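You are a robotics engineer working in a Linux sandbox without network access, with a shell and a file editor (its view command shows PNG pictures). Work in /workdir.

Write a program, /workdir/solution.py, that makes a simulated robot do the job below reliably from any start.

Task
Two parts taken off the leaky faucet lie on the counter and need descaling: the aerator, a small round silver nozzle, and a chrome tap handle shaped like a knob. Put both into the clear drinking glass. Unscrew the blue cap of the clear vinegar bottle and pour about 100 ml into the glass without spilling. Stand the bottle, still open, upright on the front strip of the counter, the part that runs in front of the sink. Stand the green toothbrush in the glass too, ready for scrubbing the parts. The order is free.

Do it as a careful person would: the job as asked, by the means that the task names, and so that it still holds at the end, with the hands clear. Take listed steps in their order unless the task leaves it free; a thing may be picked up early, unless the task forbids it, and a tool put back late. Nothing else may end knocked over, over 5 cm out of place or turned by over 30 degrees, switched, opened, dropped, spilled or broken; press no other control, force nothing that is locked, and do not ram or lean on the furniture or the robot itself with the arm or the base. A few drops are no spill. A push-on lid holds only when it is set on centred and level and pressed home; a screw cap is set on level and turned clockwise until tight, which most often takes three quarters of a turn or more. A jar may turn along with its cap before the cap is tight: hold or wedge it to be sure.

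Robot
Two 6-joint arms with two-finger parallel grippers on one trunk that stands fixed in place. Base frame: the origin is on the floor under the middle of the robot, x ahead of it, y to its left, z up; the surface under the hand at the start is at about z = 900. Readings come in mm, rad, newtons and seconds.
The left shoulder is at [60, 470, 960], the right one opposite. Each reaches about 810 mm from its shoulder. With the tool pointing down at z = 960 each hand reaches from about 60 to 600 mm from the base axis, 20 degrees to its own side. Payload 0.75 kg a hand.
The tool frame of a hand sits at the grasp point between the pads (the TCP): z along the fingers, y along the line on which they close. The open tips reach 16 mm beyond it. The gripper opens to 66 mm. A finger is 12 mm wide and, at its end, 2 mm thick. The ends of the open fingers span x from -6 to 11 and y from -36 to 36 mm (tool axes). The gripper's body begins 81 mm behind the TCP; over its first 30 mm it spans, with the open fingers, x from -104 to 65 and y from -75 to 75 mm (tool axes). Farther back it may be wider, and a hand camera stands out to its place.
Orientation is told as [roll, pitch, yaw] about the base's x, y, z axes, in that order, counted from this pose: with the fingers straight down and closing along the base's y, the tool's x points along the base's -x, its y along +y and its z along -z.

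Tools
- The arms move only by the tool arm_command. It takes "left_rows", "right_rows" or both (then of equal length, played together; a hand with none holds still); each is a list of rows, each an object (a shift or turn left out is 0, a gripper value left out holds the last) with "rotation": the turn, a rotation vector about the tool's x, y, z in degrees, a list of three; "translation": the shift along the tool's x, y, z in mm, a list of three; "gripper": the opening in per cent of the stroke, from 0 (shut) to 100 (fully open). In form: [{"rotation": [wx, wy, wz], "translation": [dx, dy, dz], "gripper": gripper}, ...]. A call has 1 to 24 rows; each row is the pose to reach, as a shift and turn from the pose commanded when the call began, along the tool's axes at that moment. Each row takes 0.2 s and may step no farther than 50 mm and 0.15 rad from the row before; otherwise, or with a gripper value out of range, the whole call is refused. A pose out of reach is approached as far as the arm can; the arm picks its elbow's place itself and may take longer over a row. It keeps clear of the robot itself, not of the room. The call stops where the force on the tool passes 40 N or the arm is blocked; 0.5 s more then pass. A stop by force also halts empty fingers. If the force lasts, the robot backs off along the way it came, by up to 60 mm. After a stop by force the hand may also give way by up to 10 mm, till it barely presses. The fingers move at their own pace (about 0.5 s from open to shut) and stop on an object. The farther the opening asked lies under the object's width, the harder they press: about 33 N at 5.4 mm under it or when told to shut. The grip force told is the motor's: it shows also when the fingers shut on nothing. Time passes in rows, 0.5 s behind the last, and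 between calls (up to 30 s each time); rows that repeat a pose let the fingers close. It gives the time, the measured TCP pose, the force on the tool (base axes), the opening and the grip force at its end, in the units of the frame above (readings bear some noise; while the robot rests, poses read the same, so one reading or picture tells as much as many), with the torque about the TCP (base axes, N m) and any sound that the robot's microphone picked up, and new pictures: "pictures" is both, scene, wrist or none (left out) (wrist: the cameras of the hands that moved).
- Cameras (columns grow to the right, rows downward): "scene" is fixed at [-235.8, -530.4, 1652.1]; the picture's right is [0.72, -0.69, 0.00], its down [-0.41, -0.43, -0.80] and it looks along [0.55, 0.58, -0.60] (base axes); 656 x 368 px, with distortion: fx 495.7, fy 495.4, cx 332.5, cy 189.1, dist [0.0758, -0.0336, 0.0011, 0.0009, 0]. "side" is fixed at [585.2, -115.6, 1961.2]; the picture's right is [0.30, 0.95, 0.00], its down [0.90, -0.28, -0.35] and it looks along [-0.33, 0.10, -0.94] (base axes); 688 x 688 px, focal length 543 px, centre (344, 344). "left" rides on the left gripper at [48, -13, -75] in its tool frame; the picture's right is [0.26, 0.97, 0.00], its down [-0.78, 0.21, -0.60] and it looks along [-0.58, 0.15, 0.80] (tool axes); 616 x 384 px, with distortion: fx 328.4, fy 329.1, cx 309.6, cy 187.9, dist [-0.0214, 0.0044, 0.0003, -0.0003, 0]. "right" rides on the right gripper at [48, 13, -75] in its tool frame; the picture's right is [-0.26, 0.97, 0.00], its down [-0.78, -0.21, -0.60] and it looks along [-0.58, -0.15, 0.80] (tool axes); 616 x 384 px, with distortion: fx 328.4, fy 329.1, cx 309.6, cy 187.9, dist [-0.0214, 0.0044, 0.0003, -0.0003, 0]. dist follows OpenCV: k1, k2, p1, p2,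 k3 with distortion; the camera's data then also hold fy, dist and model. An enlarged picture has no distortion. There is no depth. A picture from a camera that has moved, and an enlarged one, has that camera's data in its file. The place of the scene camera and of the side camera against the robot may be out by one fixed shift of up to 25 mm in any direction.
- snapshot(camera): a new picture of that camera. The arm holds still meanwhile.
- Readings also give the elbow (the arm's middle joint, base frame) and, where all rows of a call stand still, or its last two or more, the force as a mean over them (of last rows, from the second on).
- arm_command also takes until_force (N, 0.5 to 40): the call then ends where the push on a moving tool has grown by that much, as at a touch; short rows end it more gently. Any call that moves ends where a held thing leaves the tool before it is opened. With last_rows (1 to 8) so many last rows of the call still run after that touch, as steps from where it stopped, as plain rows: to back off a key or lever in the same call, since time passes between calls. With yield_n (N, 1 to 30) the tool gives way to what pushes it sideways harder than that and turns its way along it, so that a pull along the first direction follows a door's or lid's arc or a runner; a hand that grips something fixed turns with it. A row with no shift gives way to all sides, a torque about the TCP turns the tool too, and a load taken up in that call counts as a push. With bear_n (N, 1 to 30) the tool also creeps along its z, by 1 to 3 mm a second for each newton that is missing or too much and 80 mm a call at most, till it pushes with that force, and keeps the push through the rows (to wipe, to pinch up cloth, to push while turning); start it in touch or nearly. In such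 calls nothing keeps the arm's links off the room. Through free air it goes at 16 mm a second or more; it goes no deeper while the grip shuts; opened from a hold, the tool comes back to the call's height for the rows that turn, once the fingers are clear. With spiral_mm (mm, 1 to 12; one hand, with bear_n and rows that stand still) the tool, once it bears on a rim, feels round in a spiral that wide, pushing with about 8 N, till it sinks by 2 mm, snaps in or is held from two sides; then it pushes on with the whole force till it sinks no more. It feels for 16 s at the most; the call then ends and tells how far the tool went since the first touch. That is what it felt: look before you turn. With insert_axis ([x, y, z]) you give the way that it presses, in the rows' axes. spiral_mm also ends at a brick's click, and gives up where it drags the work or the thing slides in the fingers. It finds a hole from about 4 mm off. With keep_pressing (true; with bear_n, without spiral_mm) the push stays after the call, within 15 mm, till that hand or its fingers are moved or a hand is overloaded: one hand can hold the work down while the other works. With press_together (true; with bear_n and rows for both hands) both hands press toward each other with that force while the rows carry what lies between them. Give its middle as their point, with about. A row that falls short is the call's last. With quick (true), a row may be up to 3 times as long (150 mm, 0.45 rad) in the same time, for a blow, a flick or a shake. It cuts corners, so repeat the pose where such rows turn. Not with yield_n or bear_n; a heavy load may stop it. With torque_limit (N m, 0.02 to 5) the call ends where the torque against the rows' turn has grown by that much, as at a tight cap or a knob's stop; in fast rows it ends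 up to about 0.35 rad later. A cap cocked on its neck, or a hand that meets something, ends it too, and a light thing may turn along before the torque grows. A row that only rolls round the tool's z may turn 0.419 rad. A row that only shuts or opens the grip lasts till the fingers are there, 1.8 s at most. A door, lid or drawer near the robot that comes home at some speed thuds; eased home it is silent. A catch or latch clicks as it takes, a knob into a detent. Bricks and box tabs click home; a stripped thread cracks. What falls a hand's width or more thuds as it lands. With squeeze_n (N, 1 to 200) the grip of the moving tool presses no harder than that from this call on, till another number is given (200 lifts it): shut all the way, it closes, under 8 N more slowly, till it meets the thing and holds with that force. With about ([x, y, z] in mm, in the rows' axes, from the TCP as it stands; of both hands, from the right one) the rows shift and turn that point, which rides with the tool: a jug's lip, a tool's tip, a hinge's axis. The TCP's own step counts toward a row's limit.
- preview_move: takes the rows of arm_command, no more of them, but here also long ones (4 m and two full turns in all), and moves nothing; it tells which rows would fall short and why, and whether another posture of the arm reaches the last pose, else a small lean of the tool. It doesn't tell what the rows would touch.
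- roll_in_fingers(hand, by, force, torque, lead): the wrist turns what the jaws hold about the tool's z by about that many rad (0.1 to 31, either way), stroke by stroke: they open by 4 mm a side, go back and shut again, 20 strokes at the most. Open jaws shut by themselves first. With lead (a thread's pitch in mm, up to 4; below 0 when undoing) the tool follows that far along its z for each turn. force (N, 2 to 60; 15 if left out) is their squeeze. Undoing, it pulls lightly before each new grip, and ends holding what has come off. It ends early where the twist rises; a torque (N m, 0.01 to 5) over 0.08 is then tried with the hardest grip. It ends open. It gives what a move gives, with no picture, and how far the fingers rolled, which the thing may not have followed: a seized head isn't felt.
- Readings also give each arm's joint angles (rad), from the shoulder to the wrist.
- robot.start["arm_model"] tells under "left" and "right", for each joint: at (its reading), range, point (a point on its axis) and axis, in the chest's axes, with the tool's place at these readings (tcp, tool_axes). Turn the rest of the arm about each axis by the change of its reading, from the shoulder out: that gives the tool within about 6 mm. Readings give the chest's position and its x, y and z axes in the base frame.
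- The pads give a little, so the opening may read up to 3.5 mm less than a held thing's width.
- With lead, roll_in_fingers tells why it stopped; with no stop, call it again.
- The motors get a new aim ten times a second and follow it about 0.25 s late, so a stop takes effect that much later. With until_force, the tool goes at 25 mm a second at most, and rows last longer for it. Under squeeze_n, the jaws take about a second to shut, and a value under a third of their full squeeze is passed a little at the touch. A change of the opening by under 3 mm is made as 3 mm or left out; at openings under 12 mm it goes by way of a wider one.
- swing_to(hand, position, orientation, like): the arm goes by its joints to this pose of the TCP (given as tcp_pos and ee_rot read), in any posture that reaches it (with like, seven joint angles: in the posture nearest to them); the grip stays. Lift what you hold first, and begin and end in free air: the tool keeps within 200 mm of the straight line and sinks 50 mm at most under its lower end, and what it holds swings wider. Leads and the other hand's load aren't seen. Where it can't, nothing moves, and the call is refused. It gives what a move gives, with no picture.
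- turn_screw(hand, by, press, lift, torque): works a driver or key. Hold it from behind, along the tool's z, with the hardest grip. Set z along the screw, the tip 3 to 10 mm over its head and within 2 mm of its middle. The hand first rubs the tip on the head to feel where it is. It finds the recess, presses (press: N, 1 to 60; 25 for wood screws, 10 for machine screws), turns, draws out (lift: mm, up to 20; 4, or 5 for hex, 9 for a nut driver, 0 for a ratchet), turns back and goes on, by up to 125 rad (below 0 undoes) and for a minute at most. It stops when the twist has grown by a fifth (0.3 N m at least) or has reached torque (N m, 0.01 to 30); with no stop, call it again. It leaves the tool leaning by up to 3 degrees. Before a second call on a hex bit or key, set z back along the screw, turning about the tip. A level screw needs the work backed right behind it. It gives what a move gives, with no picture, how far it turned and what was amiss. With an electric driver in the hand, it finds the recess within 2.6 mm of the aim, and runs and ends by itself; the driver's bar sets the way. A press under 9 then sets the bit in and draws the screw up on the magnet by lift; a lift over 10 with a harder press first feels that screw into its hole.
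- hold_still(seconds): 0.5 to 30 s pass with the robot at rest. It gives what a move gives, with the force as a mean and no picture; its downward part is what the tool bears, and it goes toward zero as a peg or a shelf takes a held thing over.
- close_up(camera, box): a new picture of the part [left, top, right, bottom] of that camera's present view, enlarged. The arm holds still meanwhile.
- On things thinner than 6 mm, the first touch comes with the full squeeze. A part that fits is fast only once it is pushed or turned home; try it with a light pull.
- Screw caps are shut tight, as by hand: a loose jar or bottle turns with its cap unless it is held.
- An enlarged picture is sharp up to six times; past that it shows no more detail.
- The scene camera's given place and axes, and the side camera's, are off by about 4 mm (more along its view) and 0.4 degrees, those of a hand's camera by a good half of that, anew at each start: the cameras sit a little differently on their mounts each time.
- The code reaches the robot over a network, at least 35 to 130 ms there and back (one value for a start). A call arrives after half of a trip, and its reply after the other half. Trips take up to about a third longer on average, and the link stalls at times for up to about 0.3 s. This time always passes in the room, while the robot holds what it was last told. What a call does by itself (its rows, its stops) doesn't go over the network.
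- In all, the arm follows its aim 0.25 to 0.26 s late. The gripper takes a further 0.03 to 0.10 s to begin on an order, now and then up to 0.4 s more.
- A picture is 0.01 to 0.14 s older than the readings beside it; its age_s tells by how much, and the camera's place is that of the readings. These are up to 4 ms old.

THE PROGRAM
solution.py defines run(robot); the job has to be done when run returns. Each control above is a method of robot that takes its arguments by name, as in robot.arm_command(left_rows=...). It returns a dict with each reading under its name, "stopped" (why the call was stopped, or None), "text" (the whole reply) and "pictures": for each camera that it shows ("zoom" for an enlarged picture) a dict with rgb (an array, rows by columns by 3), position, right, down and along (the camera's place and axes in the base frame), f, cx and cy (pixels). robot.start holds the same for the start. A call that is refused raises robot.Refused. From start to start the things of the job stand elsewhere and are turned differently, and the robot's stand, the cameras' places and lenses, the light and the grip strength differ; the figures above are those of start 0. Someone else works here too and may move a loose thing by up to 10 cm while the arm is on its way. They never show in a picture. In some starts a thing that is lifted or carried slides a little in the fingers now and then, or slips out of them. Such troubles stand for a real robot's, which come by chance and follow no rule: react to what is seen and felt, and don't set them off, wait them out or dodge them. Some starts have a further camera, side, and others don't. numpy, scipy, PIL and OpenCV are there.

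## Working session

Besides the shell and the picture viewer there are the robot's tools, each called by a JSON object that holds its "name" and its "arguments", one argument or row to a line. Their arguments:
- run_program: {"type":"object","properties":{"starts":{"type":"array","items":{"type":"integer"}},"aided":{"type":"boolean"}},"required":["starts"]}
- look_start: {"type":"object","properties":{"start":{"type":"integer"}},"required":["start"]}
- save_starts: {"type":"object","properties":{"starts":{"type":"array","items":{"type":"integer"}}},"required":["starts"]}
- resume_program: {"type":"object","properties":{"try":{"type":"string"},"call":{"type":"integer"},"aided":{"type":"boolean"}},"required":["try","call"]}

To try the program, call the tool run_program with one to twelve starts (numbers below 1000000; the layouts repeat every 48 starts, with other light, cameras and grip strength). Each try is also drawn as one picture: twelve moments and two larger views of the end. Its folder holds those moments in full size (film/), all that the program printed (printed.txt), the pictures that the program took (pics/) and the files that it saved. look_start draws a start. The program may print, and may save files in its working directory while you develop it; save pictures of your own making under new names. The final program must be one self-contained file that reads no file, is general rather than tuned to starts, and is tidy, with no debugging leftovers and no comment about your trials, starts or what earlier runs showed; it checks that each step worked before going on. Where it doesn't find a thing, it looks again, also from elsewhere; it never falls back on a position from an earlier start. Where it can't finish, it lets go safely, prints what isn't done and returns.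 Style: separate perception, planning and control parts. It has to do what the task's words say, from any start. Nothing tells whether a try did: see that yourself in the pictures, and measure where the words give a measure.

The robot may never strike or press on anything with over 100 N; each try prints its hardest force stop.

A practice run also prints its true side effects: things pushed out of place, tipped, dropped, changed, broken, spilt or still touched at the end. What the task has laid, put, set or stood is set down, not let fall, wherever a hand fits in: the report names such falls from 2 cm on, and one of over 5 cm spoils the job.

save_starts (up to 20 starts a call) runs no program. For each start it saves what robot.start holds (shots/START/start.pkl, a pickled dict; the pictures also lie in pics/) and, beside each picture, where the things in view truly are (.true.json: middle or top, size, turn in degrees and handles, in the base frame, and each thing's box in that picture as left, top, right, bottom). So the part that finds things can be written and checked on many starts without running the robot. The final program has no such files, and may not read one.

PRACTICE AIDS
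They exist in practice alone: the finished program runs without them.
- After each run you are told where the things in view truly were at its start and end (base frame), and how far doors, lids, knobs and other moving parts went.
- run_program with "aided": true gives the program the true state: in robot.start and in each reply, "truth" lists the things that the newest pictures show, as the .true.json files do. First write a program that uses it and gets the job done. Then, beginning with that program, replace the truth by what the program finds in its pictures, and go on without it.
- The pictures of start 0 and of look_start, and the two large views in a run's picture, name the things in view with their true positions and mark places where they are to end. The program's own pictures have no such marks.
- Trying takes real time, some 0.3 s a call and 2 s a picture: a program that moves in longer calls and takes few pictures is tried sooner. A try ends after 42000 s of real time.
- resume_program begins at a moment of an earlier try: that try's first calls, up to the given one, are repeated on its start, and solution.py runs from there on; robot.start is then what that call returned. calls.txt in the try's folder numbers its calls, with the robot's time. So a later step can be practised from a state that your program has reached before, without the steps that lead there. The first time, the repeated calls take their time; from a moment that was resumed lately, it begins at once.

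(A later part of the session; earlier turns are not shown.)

```bash
cd /workdir && cat src/a_head.py src/e_arm.py && cat devrun.py tracer.py lg
```

```text
"""Descaling job: vinegar, two faucet parts and a toothbrush go into a drinking glass.

The program has four parts. Perception finds the things in the hand cameras' pictures and
calibrates the arms on them. Planning picks hands, grasps and paths that keep clear of what
stands on the counter. Control moves the soft arms. The job strings these together and checks
each step. Lengths are in mm, angles in rad, poses are 4 x 4 matrices in the base frame.
"""
import itertools
import warnings
from collections import namedtuple
from contextlib import suppress
from functools import cached_property, lru_cache

import cv2
import numpy as np
from scipy import ndimage
from scipy.optimize import least_squares
from scipy.spatial import cKDTree
from scipy.spatial.transform import Rotation

deg = np.radians

COUNTER = 900.0
OPEN = 66.0

# Solids of revolution are given as (height, radius) rows.
GLASS = np.array([(0, 31.0), (110, 36.0)])
GLASS_WALL = 2.7
GLASS_FLOOR = COUNTER + 15.5
RIM = COUNTER + 110
BOTTLE = np.array([(0, 32.5), (135, 32.5), (145, 31), (157, 25.7), (167, 21.5), (177, 17.5), (187, 14.3),
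                   (199, 14.3), (200, 16), (221, 16)])
CAP = np.array([(0, 16.0), (15, 16.0), (16, 15.0)])
AERATOR = np.array([(0, 12.5), (10, 12.5)])
KNOB = np.array([(0, 19.0), (40, 16.0), (48, 15.0)])
FIN = 29.0              # the knob's pointer, from its axis
BRUSH = (-58.0, 132.0)  # the toothbrush's tail and head, from the middle of its green grip
CAP_MIDDLE = 213.0      # heights on the bottle
COLLAR = 201.0
MOUTH = 218.0
CAP_TOP = 221.0
NECK_RADIUS = 12.5
DOSE = 100.0            # ml


class Setback(Exception):
    """A step cannot go on as planned."""


class NoPath(Setback):
    """An arm cannot get to where it was to go; it has not moved."""


# ======================================================================================
# Geometry and kinematics
# ======================================================================================

UP = np.array([0.0, 0.0, 1.0])


def norm(v):
    return np.linalg.norm(v, axis=-1)


def unit(v):
    return np.asarray(v, float) / norm(v)[..., None]


def wrap(angle):
    return (angle + np.pi) % (2 * np.pi) - np.pi


def heading(angle):
    """Level unit vector(s) at that azimuth."""
    return np.stack([np.cos(angle), np.sin(angle), np.zeros_like(angle)], -1)


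def azimuth(v):
    return np.arctan2(v[..., 1], v[..., 0])


def spin(axis, angle):
    """Pose(s) turned about the x, y or z axis (0, 1, 2)."""
    angle = np.asarray(angle, float)
    pose = np.zeros(angle.shape + (4, 4)) + np.eye(4)
    i, j = (axis + 1) % 3, (axis + 2) % 3
    pose[..., i, i] = pose[..., j, j] = np.cos(angle)
    pose[..., j, i] = np.sin(angle)
    pose[..., i, j] = -np.sin(angle)
    return pose


def shift(v):
    v = np.asarray(v, float)
    pose = np.zeros(v.shape[:-1] + (4, 4)) + np.eye(4)
    pose[..., :3, 3] = v
    return pose


def turn(rotvec):
    pose = np.eye(4)
    pose[:3, :3] = Rotation.from_rotvec(rotvec).as_matrix()
    return pose


def rotvec(pose):
    return Rotation.from_matrix(pose[..., :3, :3]).as_rotvec()


def place(pose):
    return pose[..., :3, 3]


def carry(pose, points):
    """The points (n x 3) of a body at the given pose(s)."""
    return points @ np.swapaxes(pose[..., :3, :3], -1, -2) + pose[..., None, :3, 3]


def attitude(toward, lean, roll=0.0):
    """A tool that leans from straight down toward an azimuth and is then rolled about its z."""
    return spin(2, toward) @ spin(1, np.pi - np.asarray(lean)) @ spin(2, roll)


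def between(start, end, step, angle_step=0.08):
    """Poses on the straight line from start (left out) to end."""
    move, rotation = place(end) - place(start), rotvec(inv(start) @ end)
    count = int(max(norm(move) / step, norm(rotation) / angle_step)) + 1
    return np.array([shift(move * t) @ start @ turn(rotation * t) for t in np.arange(1, count + 1) / count])


def grid(*values):
    """All combinations of the values, as one flat array each."""
    return [a.ravel() for a in np.meshgrid(*values, indexing="ij")]


def lathe(profile, count=16):
    """Points on a solid of revolution that stands on the origin."""
    height, angle = grid(np.union1d(profile[:, 0], np.arange(*profile[[0, -1], 0], 12)), np.arange(count) * 2 * np.pi / count)
    return heading(angle) * np.interp(height, *profile.T)[:, None] + UP * height[:, None]


def inv(pose):
    back = shift(-(place(pose)[..., None, :] @ pose[..., :3, :3])[..., 0, :])
    back[..., :3, :3] = np.swapaxes(pose[..., :3, :3], -1, -2)
    return back


def standing(point, toward=0.0):
    """The pose(s) of a thing that stands on the counter under the point."""
    return shift(point * [1, 1, 0] + UP * COUNTER) @ spin(2, toward)


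# A thing's origin is on the counter, under its axis; its x points along the pointer or to the brush's head.
SHAPES = {
    "bottle": lathe(BOTTLE),
    "glass": lathe(GLASS, 20),
    "cap": lathe(CAP, 8),
    "aerator": lathe(AERATOR, 8),
    "knob": np.vstack([lathe(KNOB, 12), [(22, 0, 40), (FIN, 0, 42), (FIN, 0, 47)]]),
    "toothbrush": np.stack(grid(np.linspace(*BRUSH, 20), [-6.0, 6.0], [1.0, 14.0]), -1),
}
JOINTS = [0, 1, 3, 4, 5, 6]     # the third entry of the robot's joint lists does not move


class Chain:
    """Closed-form kinematics of one arm.

    `error` holds what the six joint readings fall short by, then the turn and the shift by which
    the arm's foot sits off its given place.
    """

    def __init__(self, model, chest):
        points, at = np.array(model["point"])[JOINTS] + chest, np.array(model["at"])[JOINTS]
        self.limits = np.array(model["range"])[JOINTS]
        self.shoulder = points[1]
        upper = points[2] - points[1]
        self.upper = norm(upper)
        self.fore = norm(points[4] - points[2])
        self.hand = norm(model["tcp"] + chest - points[4])
        axes = np.array(model["axis"])[JOINTS]
        self.signs = np.ones(6)
        self.signs[[0, 3, 5]] = np.sign([axes[0] @ UP, axes[3] @ (points[4] - points[2]), axes[5] @ model["tool_axes"][2]])
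        self.crank = np.arctan2(upper @ heading(self.signs[0] * at[0]), upper[2]) - at[1]
        self.error = np.zeros(12)

    def foot(self, error):
        return shift(self.shoulder + error[9:12]) @ turn(error[6:9])

    def frames(self, q, error=None):
        """Poses of shoulder, elbow, wrist and tool at the joint readings q."""
        error = self.error if error is None else error
        a = np.moveaxis((q + error[:6]) * self.signs, -1, 0)
        shoulder = self.foot(error) @ spin(2, a[0]) @ spin(1, a[1] + self.crank)
        elbow = shoulder @ shift(UP * self.upper) @ spin(1, a[2] - self.crank)
        wrist = elbow @ shift(UP * self.fore) @ spin(2, a[3])
        return shoulder, elbow, wrist, wrist @ spin(1, a[4]) @ spin(2, a[5]) @ shift(UP * self.hand)

    def tool(self, q, error=None):
        return self.frames(q, error)[3]

    def as_read(self, q):
        return self.tool(q, np.zeros(12))

    def solve(self, pose):
        """Joint readings for the pose(s), elbow up and forearm unflipped; NaN where out of reach."""
        pose = inv(self.foot(self.error)) @ pose
        wrist = place(pose) - self.hand * pose[..., :3, 2]
        span, toward = norm(wrist), azimuth(wrist)
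        with np.errstate(invalid="ignore"):
            bend = np.arccos((span ** 2 - self.upper ** 2 - self.fore ** 2) / (2 * self.upper * self.fore))
        upper = np.arccos(wrist[..., 2] / span) - np.arctan2(self.fore * np.sin(bend), self.upper + self.fore * np.cos(bend))
        rest = spin(1, -upper - bend) @ spin(2, -toward) @ pose
        along, across = rest[..., 0, 2], rest[..., 1, 2]
        twist = np.arctan2(along * across, along ** 2 + 1e-4)
        pitch = np.arctan2(along * np.cos(twist) + across * np.sin(twist), rest[..., 2, 2])
        rest = spin(1, -pitch) @ spin(2, -twist) @ rest
        roll = np.arctan2(rest[..., 1, 0], rest[..., 0, 0])
        angles = np.stack([toward, upper - self.crank, bend + self.crank, twist, pitch, roll], -1)
        q = wrap(angles * self.signs - self.error[:6])
        inside = ((q > self.limits[:, 0] + 0.06) & (q < self.limits[:, 1] - 0.06)).all(-1)
        return np.where((inside & (span < self.upper + self.fore - 11))[..., None], q, np.nan)

    def toward(self, point):
        """Azimuth of the arm's plane through the point(s)."""
        foot = self.foot(self.error)
        return azimuth(heading(azimuth((point - place(foot)) @ foot[:3, :3])) @ foot[:3, :3].T)

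    def aim(self, point, lean, roll=0.0):
        """The pose(s) with the TCP at the point and the tool in the arm's plane."""
        return shift(point) @ attitude(self.toward(point), lean, roll)

    def stretch(self, q):
        """Distance of the wrist from the shoulder."""
        return norm(place(self.frames(q)[2]) - self.shoulder)


# ======================================================================================
# Control
# ======================================================================================

class Arm:
    """One arm with its gripper and camera. The aim leads the soft joints by their sag and friction."""

    def __init__(self, robot, hand):
        self.robot, self.hand = robot, hand
        self.chain = Chain(robot.start["arm_model"][hand], np.array(robot.start["chest position"]))
        self.side = np.sign(self.chain.shoulder[1])
        self.read(robot.start)
        self.aim = self.goal = self.q
        self.held = None
        self.camera = Camera(self.chain, robot.start["pictures"][hand], self.q)

    def read(self, reply):
        self.q = np.array(reply[self.hand + "_joint angles"])[JOINTS]
        self.width = reply[self.hand + "_grip_width"]
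        self.clock = reply["clock"]

    @property
    def pose(self):
        return self.chain.tool(self.q)

    @property
    def miss(self):
        """Where the TCP is, seen from where it was sent."""
        return place(self.pose) - place(self.chain.tool(self.goal))

    def holds(self, kind):
        return bool(self.held) and self.held.kind == kind

    def give(self, q):
        """Sag and friction band of the joints at q."""
        shoulder, elbow, wrist, tool = self.chain.frames(q)
        pivots = np.array([place(frame) for frame in (shoulder, shoulder, elbow, wrist, wrist, wrist)])
        axes = np.array([UP, shoulder[:3, 1], elbow[:3, 1], wrist[:3, 2], wrist[:3, 1], tool[:3, 2]])
        masses = [((pivots[1] + pivots[2]) / 2, [0, 0.8, 0, 0, 0, 0]), ((pivots[2] + pivots[4]) / 2, [0, 0.8, 0.8, 0, 0, 0]),
                  ((pivots[4] + place(tool)) / 2, [0, 0.9, 0.9, 0.9, 0.9, 0]), (place(tool), 0.38 * self.holds("bottle"))]
        torque = self.chain.signs * sum((np.cross(centre - pivots, -9.81e-3 * UP) * axes).sum(1) * mass for centre, mass in masses)
        sag = np.array([0, 0.114, 0, 0, 0, 0]) + torque * [0, 0.169, 0.11, 0.455, 0.255, 0]
        friction = np.array([0.22, 0.527, 0, 0.25, 0.27, 0.25]) + abs(torque) * [0, 0.088, 0.11, 0, 0, 0]
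        return deg(sag), deg(np.maximum(friction, 0.05))

    def lead(self, path):
        """The aims that make the joints follow the path."""
        q, aims = self.q, []
        sag, friction = self.give(q)
        play = np.clip((self.aim - q + sag) / friction, -1, 1)
        for following in path:
            play = np.clip(play + (following - q) / deg(0.1), -1, 1)
            sag, friction = self.give(following)
            aims.append(following - sag + friction * play)
            q = following
        return aims

    def send(self, aims, opening=None, **options):
        steps, last = [], self.aim
        for aim in aims:
            step = inv(self.chain.as_read(last)) @ self.chain.as_read(aim)
            count = int(max(norm(place(step)) / 44, norm(rotvec(step)) / 0.14)) + 1
            steps += list(np.linspace(last, aim, count + 1)[1:])
            last = aim
        for first in range(0, len(steps), 24):
            batch = np.array(steps[first:first + 24])
            rows = [{"translation": place(pose).tolist(), "rotation": np.degrees(rotvec(pose)).tolist()}
                    for pose in inv(self.chain.as_read(self.aim)) @ self.chain.as_read(batch)]
            if opening is not None:
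                rows = [dict(row, gripper=float(np.clip(100 * opening / OPEN, 0, 100))) for row in rows]
            self.finish(self.robot.arm_command(**{self.hand + "_rows": rows}, **options), batch[-1])

    def finish(self, reply, aim):
        self.read(reply)
        self.aim = aim
        if reply["stopped"]:
            self.aim = self.goal = self.q
            raise Setback(f"the {self.hand} arm stopped: {reply['stopped']}")

    def follow(self, path, opening=None):
        """Run through the joint path, one row for each of its points."""
        if np.isnan(path).any():
            raise Setback(f"a pose is out of the {self.hand} arm's reach")
        self.goal = path[-1]
        self.send(self.lead(path), opening)

    def swing(self, q):
        """Go to q by the joints, which also works where the wrist passes through straight; in halves if refused."""
        aim = self.lead([q])[0]
        pose = self.chain.as_read(aim)
        with warnings.catch_warnings():
            warnings.simplefilter("ignore")
            angles = Rotation.from_matrix((pose @ spin(1, np.pi))[:3, :3]).as_euler("xyz")
        try:
            reply = self.robot.swing_to(hand=self.hand, position=place(pose).tolist(), orientation=angles.tolist(),
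                                        like=np.insert(aim, 2, 0).tolist())
        except self.robot.Refused:
            if abs(q - self.goal).max() < 0.2:
                return self.follow(np.linspace(self.goal, q, 5)[1:])
            self.swing((self.goal + q) / 2)
            return self.swing(q)
        self.goal = q
        self.finish(reply, aim)
        self.wait(0.8)

    def glide(self, pose, step=15.0):
        """Move the tool on a straight line to the pose."""
        self.follow(self.chain.solve(between(self.chain.tool(self.goal), pose, step)))

    def screw(self, pose, roll):
        """Glide to the pose rolled about its z by that angle, the long way round if need be."""
        start = self.chain.tool(self.goal)
        first = azimuth((inv(pose) @ start)[:3, 0])
        shares = np.linspace(0, 1, int(abs(roll - first) / 0.13) + 2)[1:]
        self.follow(self.chain.solve(shift(place(start - pose) * (1 - shares[:, None])) @ pose @ spin(2, first + shares * (roll - first))))

    def trim(self, tolerance=1.0):
        """Work off what the joints are still short of their goal."""
        for _ in range(3):
            short = self.goal - self.q
            if norm(self.miss) < tolerance and abs(short).max() < deg(0.4):
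                return
            sag, friction = self.give(self.goal)
            lead = self.aim - self.q + sag
            lead = np.where(np.sign(short) * lead > 0.8 * friction, lead, 0.8 * np.sign(short) * friction)
            self.send([np.where(abs(short) > deg([0.07, 0.07, 0.07, 0.2, 0.15, 0.2]), self.goal - sag + lead, self.aim)] * 2)

    def sink(self, most, step=3.0):
        """Lower the tool till it stays behind its goal, as on touching; tells whether it did within `most` mm."""
        for _ in range(int(np.ceil(most / step))):
            self.glide(raised(self.chain.tool(self.goal), -step))
            if self.miss[2] > 4:
                return True
        return False

    def land(self, pose):
        """Come down on the counter at the pose, and ease off again."""
        self.glide(raised(pose, 7), 8)
        self.trim()
        if self.miss[2] > 5:
            raise Setback(f"something is under the {self.hand} hand")
        if not self.sink(30):
            raise Setback(f"the {self.hand} hand did not meet the counter")
        self.glide(raised(self.chain.tool(self.goal), self.miss[2]))

    def grip(self, opening):
        self.send([self.aim] * 2, opening)

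    def release(self, opening):
        self.held = None
        self.grip(opening)
        self.wait(0.5)

    def check_hold(self):
        low, high = WIDTH[self.held.kind]
        if not low < self.width < high:
            raise Setback(f"the {self.hand} hand has no hold on the {self.held.kind}")

    def wait(self, seconds):
        self.read(self.robot.hold_still(seconds=seconds))

    def look(self):
        return View(self.camera, self.robot.snapshot(camera=self.hand)["pictures"][self.hand], self.q)

    def zoom(self, point, half):
        """An enlarged picture of what lies within `half` mm of the point."""
        lens, local = self.camera.lens, carry(inv(self.camera.pose(self.q)), point[None])[0]
        middle, reach = lens.pixels(local), half * lens.focal[0] * norm(local) / local[2] ** 2
        box = np.clip([middle - reach, middle + reach], 0, lens.size)
        if local[2] < 30 or (box[1] - box[0]).min() < 20:
            return self.look()
        return View(self.camera, self.robot.close_up(camera=self.hand, box=box.ravel().tolist())["pictures"]["zoom"], self.q)
import sys; sys.path.insert(0,'/workdir')
from spy import *; import importlib.util
def instrument(*a):
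    ns={}; exec(open('/workdir/tracer.py').read(),ns); return ns['instrument'](*a)
def go(robot,old=None,upto=0,extra=''):
    r=Spy(robot,load(old) if old else None,upto); ns=module(extra=open('/workdir/'+extra).read() if extra else ''); out=open('log.txt','w'); instrument(ns,out,r)
    try: ns['run'](r)
    except End: pass
    except Exception: traceback.print_exc(file=out); print(traceback.format_exc()[-600:])
    finally: r.save()
    return ns
"""dev: wraps the program's methods so that they log"""
import functools,time,numpy as np
def instrument(ns,out,spy=None):
    depth=[0]
    def say(*a): print(' '*depth[0]+' '.join(map(str,a)),file=out,flush=True)
    ns['say']=say
    def short(x):
        if isinstance(x,np.ndarray):
            if x.shape==(4,4): return 'P%s'%x[:3,3].round(0).astype(int).tolist()
            if x.shape==(6,): return 'q%s'%np.degrees(x).round().astype(int).tolist()
            if x.size<=4: return str(x.round(2).tolist())
            return 'arr'
        if isinstance(x,(float,np.floating)): return '%.3g'%x
        if hasattr(x,'hand') and isinstance(x.hand,str): return x.hand[0].upper()
        if isinstance(x,(tuple,list)): return '('+' '.join(map(short,x[:4]))+')'
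        if isinstance(x,(str,int,bool,np.bool_)) or x is None: return str(x)
        return ''
    def wrap(f,name,enter,after=None):
        @functools.wraps(f)
        def g(*a,**k):
            head=name+' '+' '.join(filter(None,map(short,a)))
            if enter: say('#%d'%(spy.calls if spy else 0),head)
            depth[0]+=1
            try: r=f(*a,**k)
            except Exception as e:
                depth[0]-=1; say('!!',name,type(e).__name__,e); raise
            depth[0]-=1
            if not enter: say('#%d'%(spy.calls if spy else 0),head,'->',short(r) if r is not None else '',after(*a) if after else '')
            return r
        return g
    def patch(cls,names,enter,after=None):
        for n in names.split():
            if n not in ns[cls].__dict__: continue
            raw=ns[cls].__dict__[n]; st=isinstance(raw,staticmethod)
            g=wrap(raw.__func__ if st else raw,n,enter,after); setattr(ns[cls],n,staticmethod(g) if st else g)
    patch('Job','survey look_over search take put bring uncap leave pour drop stand_brush recover bout line_up inspect give_up',True)
    patch('Job','comes_off sight_brush probe',False)
    patch('Arm','follow swing trim grip sink',False,lambda a,*r:'t=%.0f miss %s w=%.1f'%(a.clock,a.miss.round(1).tolist(),a.width))
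    patch('Scene','find refine',False,lambda s,k,*r:short(s.things.get(k))+(' yaw %.0f'%np.degrees(ns['azimuth'](s.things[k][:3,0])) if k in s.things else ''))
    patch('Pour','dose bout right',True)
    patch('Pour','look',False,lambda p:'tilt %.1f true %.1f t=%.1f'%(np.degrees(p.tilt),np.degrees(np.arccos((p.arm.pose@p.arm.held.pose)[2,2])),p.arm.clock))
    for n in('fit_blue','find_ring','liquid_in','stir_in'): ns[n]=wrap(ns[n],n,False)
#!/bin/bash
# lg RUN [from-pattern] : compact log
f=/workdir/runs/$1/log.txt
sed -n "/${2:-survey}/,/${3:-NOEND}/p" $f | grep -v "#[0-9]* \(swing\|trim\|follow\|grip\|find_ring\|sink\)" | cut -c1-130
```

```bash
cd /workdir && cat src/d_plan.py
```

```text
# ======================================================================================
# Planning
# ======================================================================================

Held = namedtuple("Held", "kind pose")      # the thing's pose in the tool's frame
Option = namedtuple("Option", "merit pose")
NO_OPTION = Option(-np.inf, None)

MARGIN = 28.0
PARK = deg([-20, -20, 60, 35, 95, 145])
POLE = lathe(np.array([(830, 40.0), (1700, 40.0)]))
PALM = np.array([(0, y, -103, 28) for y in (-50, -17, 17, 50)] + [(-40, 0, -105, 25), (-80, 0, -105, 25), (45, 15, -90, 25),
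                (45, -15, -90, 25), (0, 0, -140, 38), (0, 0, -170, 38), (0, 0, -200, 38)], float)
FINGER = np.array([4.0, 16, 30, 46, 64])    # depths behind the fingertip
GAPE = {"bottle": OPEN, "cap": 50.0, "aerator": 46.0, "knob": 56.0, "toothbrush": 34.0}
WIDTH = {"bottle": (48, 66), "cap": (26, 35), "aerator": (19, 28), "knob": (27, 41), "toothbrush": (8, 19)}
# Where the tool stops on its way to a grasp, in the grasp's frame; it looks at the first two.
APPROACH = {"bottle": [(-66, 0, -95), (-66, 0, -60), (-66, 0, 0)], "aerator": [(12, 0, -85), (0, 0, -35)],
            "knob": [(12, 0, -85), (0, 0, -35)], "toothbrush": [(50, 0, -100), (38, 0, -55), (0, 0, -30)]}
LIFT = {"bottle": 35.0, "cap": 45.0, "aerator": 45.0, "knob": 45.0, "toothbrush": 45.0}
# Tilt of the bottle in degrees, and how far its lip is then short of the glass's middle and over the rim.
POUR = np.array([(0, 76, 150), (30, 38, 126), (45, 12, 92), (60, 6, 52), (70, 6, 31), (80, 6, 22), (90, 6, 17)], float)


def raised(pose, height):
    return shift(UP * height) @ pose


def facing(pose):
    """The azimuth toward which a tool with level fingers leans."""
    return azimuth(pose[..., :3, 1]) - np.pi / 2


def pad_height(lean):
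    """How high the pads' middle stands when the fingertips just clear the counter."""
    return 1.5 + 4 * np.cos(lean) + 5 * abs(np.sin(lean))


def approach(kind, grasp):
    return grasp[..., None, :, :] @ shift(APPROACH[kind] + [(0, 0, 0)])


def departure(kind, pose):
    """The tool's way from a thing that it has set down."""
    if kind == "bottle":
        return approach(kind, pose)[..., ::-1, :, :]
    return pose[..., None, :, :] @ shift([(0, 0, 0), (0, 0, -55)])


def insertion(kind, pose):
    """The tool's way into the glass: a place to look from, one above the rim and the pose itself."""
    above = raised(pose, 125 if kind == "toothbrush" else 65)
    return np.stack([above @ shift((25, 0, -30)), above, pose], -3)


def pouring(glass, held, toward, side, tilt):
    """Tool pose(s) that tilt the bottle over the glass; side +1 pours to the tool's right."""
    back, height = (np.interp(np.degrees(tilt), POUR[:, 0], POUR[:, i])[..., None] for i in (1, 2))
    lip = carry(held.pose, UP[None] * MOUTH)[0] - [0, side * NECK_RADIUS, 0]
    spot = place(glass) + UP * (RIM - COUNTER + height) + heading(toward + side * np.pi / 2) * back
    return shift(spot) @ attitude(toward, np.pi / 2, side * tilt) @ shift(-lip)


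def bottle_keeps(tilt):
    """The most ml that stay in the bottle at this tilt."""
    height, across = grid(np.arange(3.5, MOUTH), np.arange(-31.75, 32, 0.5))
    radius = np.where(height > 187, NECK_RADIUS, np.interp(height, *BOTTLE.T) - 1.5)
    under_lip = (height - MOUTH) * np.cos(tilt) + (across + NECK_RADIUS) * np.sin(tilt) < 0
    return np.sqrt(np.maximum(radius ** 2 - across ** 2, 0))[under_lip].sum() / 1000


def wall_gap(points):
    """How near the points (in the glass's frame) come to its wall."""
    middle = np.interp(points[..., 2], *GLASS.T) - GLASS_WALL / 2
    return np.hypot(norm(points[..., :2]) - middle, np.maximum(points[..., 2] - GLASS[-1, 0], 0)).min(-1) - GLASS_WALL / 2


def finger_edges(opening):
    depth, side, face, edge = grid(np.arange(0, 66, 4.0), [-1, 1], [0, 1], [-1, 1])
    return np.c_[3 + edge * (5.5 + 0.2 * depth), side * (opening / 2 + face * (2 + 0.35 * depth)), 16 - depth]


def spheres(chain, q, opening, held=None):
    """Middles and radii of balls that cover the arm; the first ones are the fingers and what they hold."""
    depth, side = grid(FINGER, [-1, 1])
    balls = np.c_[np.full_like(depth, 3), side * (opening / 2 + 1 + 0.175 * depth), 16 - depth, 6 + 0.2 * depth]
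    if held:
        points = SHAPES[held.kind]
        balls = np.vstack([np.pad(carry(held.pose, points[::len(points) // 70 * 2 + 1]), ((0, 0), (0, 1))), balls])
    balls = np.vstack([balls, PALM])
    shoulder, elbow, wrist, tool = chain.frames(q)
    share = np.linspace(0.2, 1, 5)[:, None]
    links = [place(a)[..., None, :] * share + place(b)[..., None, :] * (1 - share) for a, b in ((elbow, shoulder), (elbow, wrist))]
    return np.concatenate([carry(tool, balls[:, :3]), *links], -2), np.r_[balls[:, 3], np.full(10, 38.0)]


class Room:
    """The room that one arm has, with its fingers set and its load in hand."""

    def __init__(self, scene, arm, opening, held=None, but=(), other=None):
        self.chain, self.opening, self.held = arm.chain, opening, held
        self.tree = cKDTree(np.vstack([POLE, scene.clutter, *scene.points(but)]))
        self.other = other and spheres(other.chain, other.goal, other.width, other.held)

    def gaps(self, middles, radii):
        gaps = np.minimum(self.tree.query(middles, distance_upper_bound=120)[0], 120) - radii
        if self.other:
            apart = norm(middles[..., None, :] - self.other[0]) - self.other[1]
            gaps = np.minimum(gaps, apart.min(-1) - radii)
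        return gaps

    def clearance(self, q, landing=False):
        """The arm's least distance from anything; when landing, fingers and load may touch the counter."""
        middles, radii = spheres(self.chain, q, self.opening, self.held)
        heights = middles[..., 2] - radii - COUNTER
        return np.minimum(self.gaps(middles, radii).min(-1), heights[..., -len(PALM) - 10 if landing else 0:].min(-1))

    def rate(self, ways, least=8.0):
        """Merit of each way (ways x poses): its clearance, less for awkward postures; -inf if it cannot be gone."""
        q = self.chain.solve(np.concatenate([ways[:, :1]] + [
            shift((place(ways[:, i + 1]) - place(ways[:, i])) * -share)[:, None] @ ways[:, i + 1, None]
            for i in range(ways.shape[1] - 1) for share in (0.5, 0)], 1))
        merit = np.full(len(ways), -np.inf)
        fit = ~np.isnan(q).any((1, 2)) & (abs(np.diff(q, axis=1)).max((1, 2), initial=0) < 0.8)
        if fit.any():
            q = q[fit]
            wrist = place(self.chain.frames(q)[2]) - self.chain.shoulder
            clearance = self.clearance(q, landing=True).min(1)
            awkward = np.maximum(norm(wrist) - 570, 0) / 4 + np.maximum(170 - norm(wrist[..., :2]), 0) / 4 \
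                + np.maximum(0.35 - abs(q[..., 4]), 0) * 20 + abs(q[..., 3]) * 4 + np.maximum(abs(q[..., 5]) - 2.6, 0) * 20
            merit[fit] = np.where(clearance > least, np.minimum(clearance, MARGIN) - awkward.max(1), -np.inf)
        return merit


def best(merits, poses):
    index = np.argmax(merits) if len(merits) else None
    return NO_OPTION if index is None or np.isinf(merits[index]) else Option(merits[index], poses[index])


class Planner:
    """Chooses hands, grasps, places and paths."""

    def __init__(self, scene, arms):
        self.scene, self.arms = scene, arms

    def other(self, arm):
        return self.arms[arm is self.arms[0]]

    def room(self, arm, but=()):
        """The arm's room as things stand now, the other arm included."""
        return Room(self.scene, arm, arm.width, arm.held, but, self.other(arm))

    def route(self, arm, goal):
        """Joint waypoints to the goal, with clear straight lines between them."""
        if np.isnan(goal).any():
            raise NoPath(f"a pose is out of the {arm.hand} arm's reach")
        room, chain, ends = self.room(arm), arm.chain, np.array([arm.goal, goal])
        allowed, end_balls = room.clearance(ends) - 3, spheres(chain, ends, OPEN)[0]
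        nodes = [arm.goal, goal, *self.detours(arm, arm.goal), *self.detours(arm, goal)]
        balls = spheres(chain, np.array(nodes), OPEN)[0]
        length = norm(balls[:, None] - balls).max(-1) + 60 * abs(np.array(nodes)[:, None] - nodes).max(-1) + 80

        @lru_cache(maxsize=None)
        def free(i, j):
            path = np.linspace(nodes[i], nodes[j], int(length[i, j] / 25))
            away = norm(spheres(chain, path, OPEN)[0][:, None] - end_balls).max(-1)
            if arm.held and arm.held.kind == "bottle":
                wrist, tool = chain.frames(path)[2:]
                if (tool @ arm.held.pose)[:, 2, 2].min() < 0.85 or norm((place(wrist) - chain.shoulder)[:, :2]).min() < 110:
                    return False
            return (room.clearance(path) > np.minimum(MARGIN, (allowed + 0.12 * away).min(1))).all()

        stops = range(2, len(nodes))
        ways = [(0, *via, 1) for count in (0, 1, 2) for via in itertools.permutations(stops, count)]
        for way in sorted(ways, key=lambda way: length[way[:-1], way[1:]].sum()):
            if free(*way[-2:]) and all(map(free, way[:-1], way[1:])):
                return [nodes[i] for i in way[1:]]
        raise NoPath(f"the {arm.hand} arm has no clear path")

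    @staticmethod
    def detours(arm, q):
        """Postures above and behind q, and drawn-in ones at the same azimuth."""
        tool = arm.chain.tool(q)
        up, back = grid([0, 60, 130, 220, 320], [0, 70, 160, 280])
        moved = arm.chain.solve(shift(UP * up[1:, None] - heading(arm.chain.toward(place(tool))) * back[1:, None]) @ tool)
        drawn = [[q[0], *deg(shape), q[5]] for shape in ((-20, 60, 0, 100), (-20, 45, 0, 60), (-30, 80, 0, 0))]
        return [*moved[abs(moved - q).max(1) < 1.7], *np.array(drawn)]

    def grasps(self, arm, kind, thing):
        """Tool poses that take the thing, what each then holds, and their merits."""
        plane, toward, pad, bank = arm.chain.toward(place(thing)), azimuth(thing[:3, 0]), (3, 0, 12), 0.0
        if kind == "bottle":
            skew, lean = grid(deg(np.arange(-48, 49, 8)), [np.pi / 2])
            way = toward = plane + skew
            cost, spot, pad = 10 * abs(skew), UP * 120, (0, 0, -14)
        elif kind == "toothbrush":
            skew, lean, bank, along = grid(deg([-12, 0, 12]), deg(np.arange(-40, 41, 10)), deg([-12, 0, 12]), [-17.0, 0, 22])
            way, toward = toward + np.pi + skew, toward + skew
            cost = 40 * abs(skew) + 8 * abs(lean) + 40 * abs(bank) + (along + 17) / 3
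            spot = along[:, None] * thing[:3, 0] + UP * (pad_height(lean) + 8 * abs(bank))[:, None]
        else:
            skew, lean = grid(deg(np.arange(-150, 151, 15)), deg(np.arange(0, 61, 10)))
            way, cost = plane + skew, 2 * abs(skew) + 8 * lean
            if kind == "knob":
                across = abs(np.sin(way - toward))
                cost, spot = cost + np.where(across > 0.6, np.inf, 6 * across), UP * 38
            else:
                toward, spot = way, UP * pad_height(lean)[:, None]
        poses = shift(place(thing) + spot) @ attitude(way, lean) @ spin(0, bank) @ shift(-np.array(pad))
        helds = inv(poses) @ shift(place(thing)) @ spin(2, toward)
        if kind == "toothbrush":
            helds[:, 1, 3] = -7 * helds[:, 1, 2]
        ways = np.concatenate([approach(kind, poses), raised(poses, LIFT[kind])[:, None]], 1)
        return poses, helds, Room(self.scene, arm, GAPE[kind], but=[kind]).rate(ways) - cost

    def pick(self, arms, kind, thing, sequel, most=60):
        """The grasp that does best together with its sequel; the option's pose is (arm, tool pose, held)."""
        options = [(merit, arm, pose, Held(kind, held)) for arm in arms
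                   for pose, held, merit in zip(*self.grasps(arm, kind, thing)) if merit > -np.inf]
        chosen, tried = NO_OPTION, set()
        for merit, arm, pose, held in sorted(options, key=lambda option: -option[0]):
            key = (arm, *np.round(held.pose[:3, :3].ravel() * 4), *np.round(held.pose[:3, 2] * 20), round(norm(place(held.pose)) / 9))
            if merit + MARGIN <= chosen.merit or key in tried or sum(old[0] is arm for old in tried) >= most:
                continue
            tried.add(key)
            chosen = max(chosen, Option(merit + sequel(arm, held).merit, (arm, pose, held)), key=lambda option: option.merit)
        return chosen

    def grasp(self, kind, use):
        """The arm, pose and hold to take the thing with: such that it can then be used, or else be passed on."""
        free, thing = [arm for arm in self.arms if not arm.held], self.scene.things[kind]
        choice = self.pick(free, kind, thing, use).pose
        choice = choice or self.pick(free, kind, thing, lambda arm, held: self.relay(arm, held, use)).pose
        if not choice:
            raise Setback(f"no hand can take the {kind}")
        return choice

    def spots(self, arm, held, low, high):
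        """Tool poses that set the held thing down in that part of the counter, where it then is, and their merits."""
        x, y, skew = grid(np.arange(low[0], high[0] + 1, 25.0), np.arange(low[1], high[1] + 1, 30.0), deg([-24, 0, 24]))
        upright = standing(np.c_[x, y, 0 * x])
        yaw = arm.chain.toward(place(upright)) + skew - facing(inv(held.pose))
        things = upright @ spin(2, yaw)
        poses = things @ inv(held.pose)
        loaded = Room(self.scene, arm, WIDTH[held.kind][1], held, [held.kind])
        merits = loaded.rate(np.stack([raised(poses, LIFT[held.kind]), poses], 1), least=18)
        merits += Room(self.scene, arm, GAPE[held.kind], but=[held.kind]).rate(departure(held.kind, poses)) - MARGIN
        return poses, things, merits - 8 * abs(skew)

    def relay(self, arm, held, use):
        """Where to set the thing down so that it can be taken anew, and then used."""
        edge = self.scene.edge
        poses, things, merits = self.spots(arm, held, (edge + 45, -270), (edge + 220, 330))
        merits = merits - np.maximum(edge + 15 - carry(things, SHAPES[held.kind])[..., 0].min(1), 0)
        for taker in sorted(self.arms, key=lambda worker: norm(place(self.scene.things["glass"]) - worker.chain.shoulder)):
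            handy = merits - np.maximum(norm(place(things) - taker.chain.shoulder) - 480, 0) / 8
            shortlist = [i for i in np.argsort(-handy)[:4] if merits[i] > -np.inf]
            option = best([merits[i] + self.pick([taker], held.kind, things[i], use, most=8).merit - 2 * MARGIN for i in shortlist],
                          poses[shortlist])
            if option.pose is not None:
                return option
        return NO_OPTION

    def rest(self, arm, held):
        """Where to leave the thing: out of the arms' way, and the bottle in front of the sink."""
        scene, lanes = self.scene, []
        span = 240 if held.kind == "bottle" else 570
        poses, things, merits = self.spots(arm, held, (scene.edge + 60, scene.sink - span), (scene.edge + 215, scene.sink + span))
        for kind in scene.things.keys() - {held.kind, "cap"}:
            ways = sorted((worker.chain.shoulder - place(scene.things[kind]) for worker in self.arms), key=norm)
            for way in ways if kind == "glass" else ways[:1]:
                lanes.append(place(scene.things[kind]) + np.arange(0, 340, 20)[:, None] * unit(way))
        aside = cKDTree(np.vstack(lanes)[:, :2]).query(place(things)[:, :2])[0]
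        return best(merits + np.minimum(aside, 190) / 3, poses)

    def station(self, arm, held):
        """A pose that holds the bottle out to the other hand, leaning toward it."""
        other = self.other(arm)
        x, y, z = grid([190.0, 220, 250], other.side * np.array([85, 115, 145]), [1045.0, 1070])
        points = np.c_[x, y, z]
        lean = other.chain.toward(points)
        poses = shift(points) @ spin(2, lean) @ spin(1, deg(-15)) @ spin(2, -lean) @ attitude(arm.chain.toward(points), np.pi / 2)
        poses = poses @ shift((0, 0, 14))
        merits = Room(self.scene, arm, OPEN, held, ["bottle"]).rate(poses[:, None])
        merits += Room(self.scene, other, OPEN, but=["bottle"]).rate(np.stack([
            self.cap_grasp(other, poses @ held.pose) @ shift(-UP * back) for back in (55, 0)], 1))
        return best(merits - norm(points - [220, other.side * 115, 1045]) / 10, poses)

    @staticmethod
    def cap_grasp(arm, bottle):
        top = bottle @ shift(UP * (CAP_TOP + 2))
        local = (heading(arm.chain.toward(place(top)))[..., None, :] @ bottle[..., :3, :3])[..., 0, :]
        return top @ attitude(azimuth(local), 0.0)

    def pour(self, arm, held):
        """The direction of the tool and the side to pour to, as the option's pose."""
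        glass, tilts = self.scene.things["glass"], deg([0, 20, 40, 60, 80, 100])
        choices, ways, costs = [], [], []
        for side, skew in itertools.product((1, -1), deg(np.arange(-45, 46, 15))):
            toward = arm.chain.toward(place(glass))
            for _ in range(3):
                toward = arm.chain.toward(place(pouring(glass, held, toward, side, deg(85)))) + skew
            choices.append((toward, side))
            ways.append(pouring(glass, held, toward, side, tilts))
            costs.append(6 * abs(skew) + 4 * (side != arm.side))
        return best(Room(self.scene, arm, OPEN, held, ["bottle", "glass"]).rate(np.array(ways)) - costs, choices)

    def drop(self, arm, held):
        """The pose that has the held part as deep in the glass as the opened fingers allow, and the knob upright."""
        glass, shape = self.scene.things["glass"], carry(held.pose, SHAPES[held.kind])
        lean, ahead, depth = grid(deg(np.arange(0, 75, 5)), np.arange(-12.0, 13, 3), np.arange(6.0, 62, 4))
        poses = shift(np.c_[ahead, 0 * ahead, GLASS[-1, 0] - depth]) @ attitude(0.0, lean) @ shift(-(shape.max(0) + shape.min(0)) / 2)
        tilt = np.arccos(np.clip((poses @ held.pose)[:, 2, 2], -1, 1)) * (held.kind == "knob")
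        poses, lean, depth, tilt, ahead = (a[tilt < deg(11)] for a in (poses, lean, depth, tilt, ahead))
        gap = wall_gap(carry(poses, np.vstack([shape, finger_edges(WIDTH[held.kind][1])])))
        merits = np.where(gap > 2, np.minimum(gap, 5) * 3 + depth / 3 - 25 * tilt - abs(ahead) / 6 - 25, -np.inf)
        chosen = [np.where(lean == value, merits, -np.inf).argmax() for value in np.unique(lean[merits > -np.inf])]
        index, skew = grid(np.array(chosen, int), deg(np.arange(-45, 46, 15)))
        poses = standing(place(glass), arm.chain.toward(place(glass)) + skew) @ poses[index]
        room = Room(self.scene, arm, WIDTH[held.kind][1], held, [held.kind, "glass"])
        return best(room.rate(insertion(held.kind, poses)) + np.minimum(merits[index], 0) - 2 * abs(skew), poses)

    def stand(self, arm, held, aside=np.zeros(3)):
        """The pose that has the toothbrush's head on the glass's floor, that far off its middle."""
        tip = carry(held.pose, np.array([(BRUSH[1], 0, 7.0)]))[0]
        spot = place(self.scene.things["glass"]) + aside + UP * (GLASS_FLOOR - COUNTER)
        skew, tilt = grid(deg(np.arange(-60, 61, 10)), deg([-6, 0, 6]))
        upright = np.arctan2(held.pose[0, 0], held.pose[2, 0])
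        poses = shift(spot) @ attitude(arm.chain.toward(spot) + skew, upright + tilt) @ shift(-tip)
        ways = insertion(held.kind, poses)
        merits = Room(self.scene, arm, GAPE[held.kind], held, [held.kind, "glass"]).rate(ways)
        merits += Room(self.scene, arm, GAPE[held.kind], but=[held.kind]).rate(departure(held.kind, poses), least=5) - MARGIN
        return best(merits - 60 * abs(tilt) - 3 * abs(skew), poses)

    def viewpoint(self, arm, kind, target, rise, distance, skew=0.0):
        """Joints that give the arm's camera a clear view of the target from about that elevation and distance."""
        turned, tipped, factor, roll, off = grid(deg(np.arange(-60, 61, 15)), deg([-10, 0, 10]), [1, 1.25, 1.55, 1.9, 2.3],
                                                 deg([-150, -70, 0, 70, 150]), deg([36, 50]))
        sight = shift(target) @ attitude(arm.chain.toward(target) + turned, np.pi / 2 - rise - tipped, roll)
        eyes = sight @ shift(-UP * distance * factor[:, None])
        poses = eyes @ spin(1, off) @ shift(-place(arm.camera.lens.mount))
        line = target - sight[:, None, :3, 2] * np.linspace(70, distance * factor, 8).T[..., None]
        unhidden = self.room(arm, [kind]).gaps(line, 0).min(1)
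        merits = self.room(arm).rate(poses[:, None], least=20) + np.minimum(unhidden, 55) - 25 * abs(tipped) \
            - 8 * factor - abs(roll) - 4 * off - 6 * abs(turned - skew)
        option = best(merits, poses)
        if option.pose is None:
            raise NoPath(f"the {arm.hand} camera has no view of the {kind}")
        return arm.chain.solve(option.pose)
```

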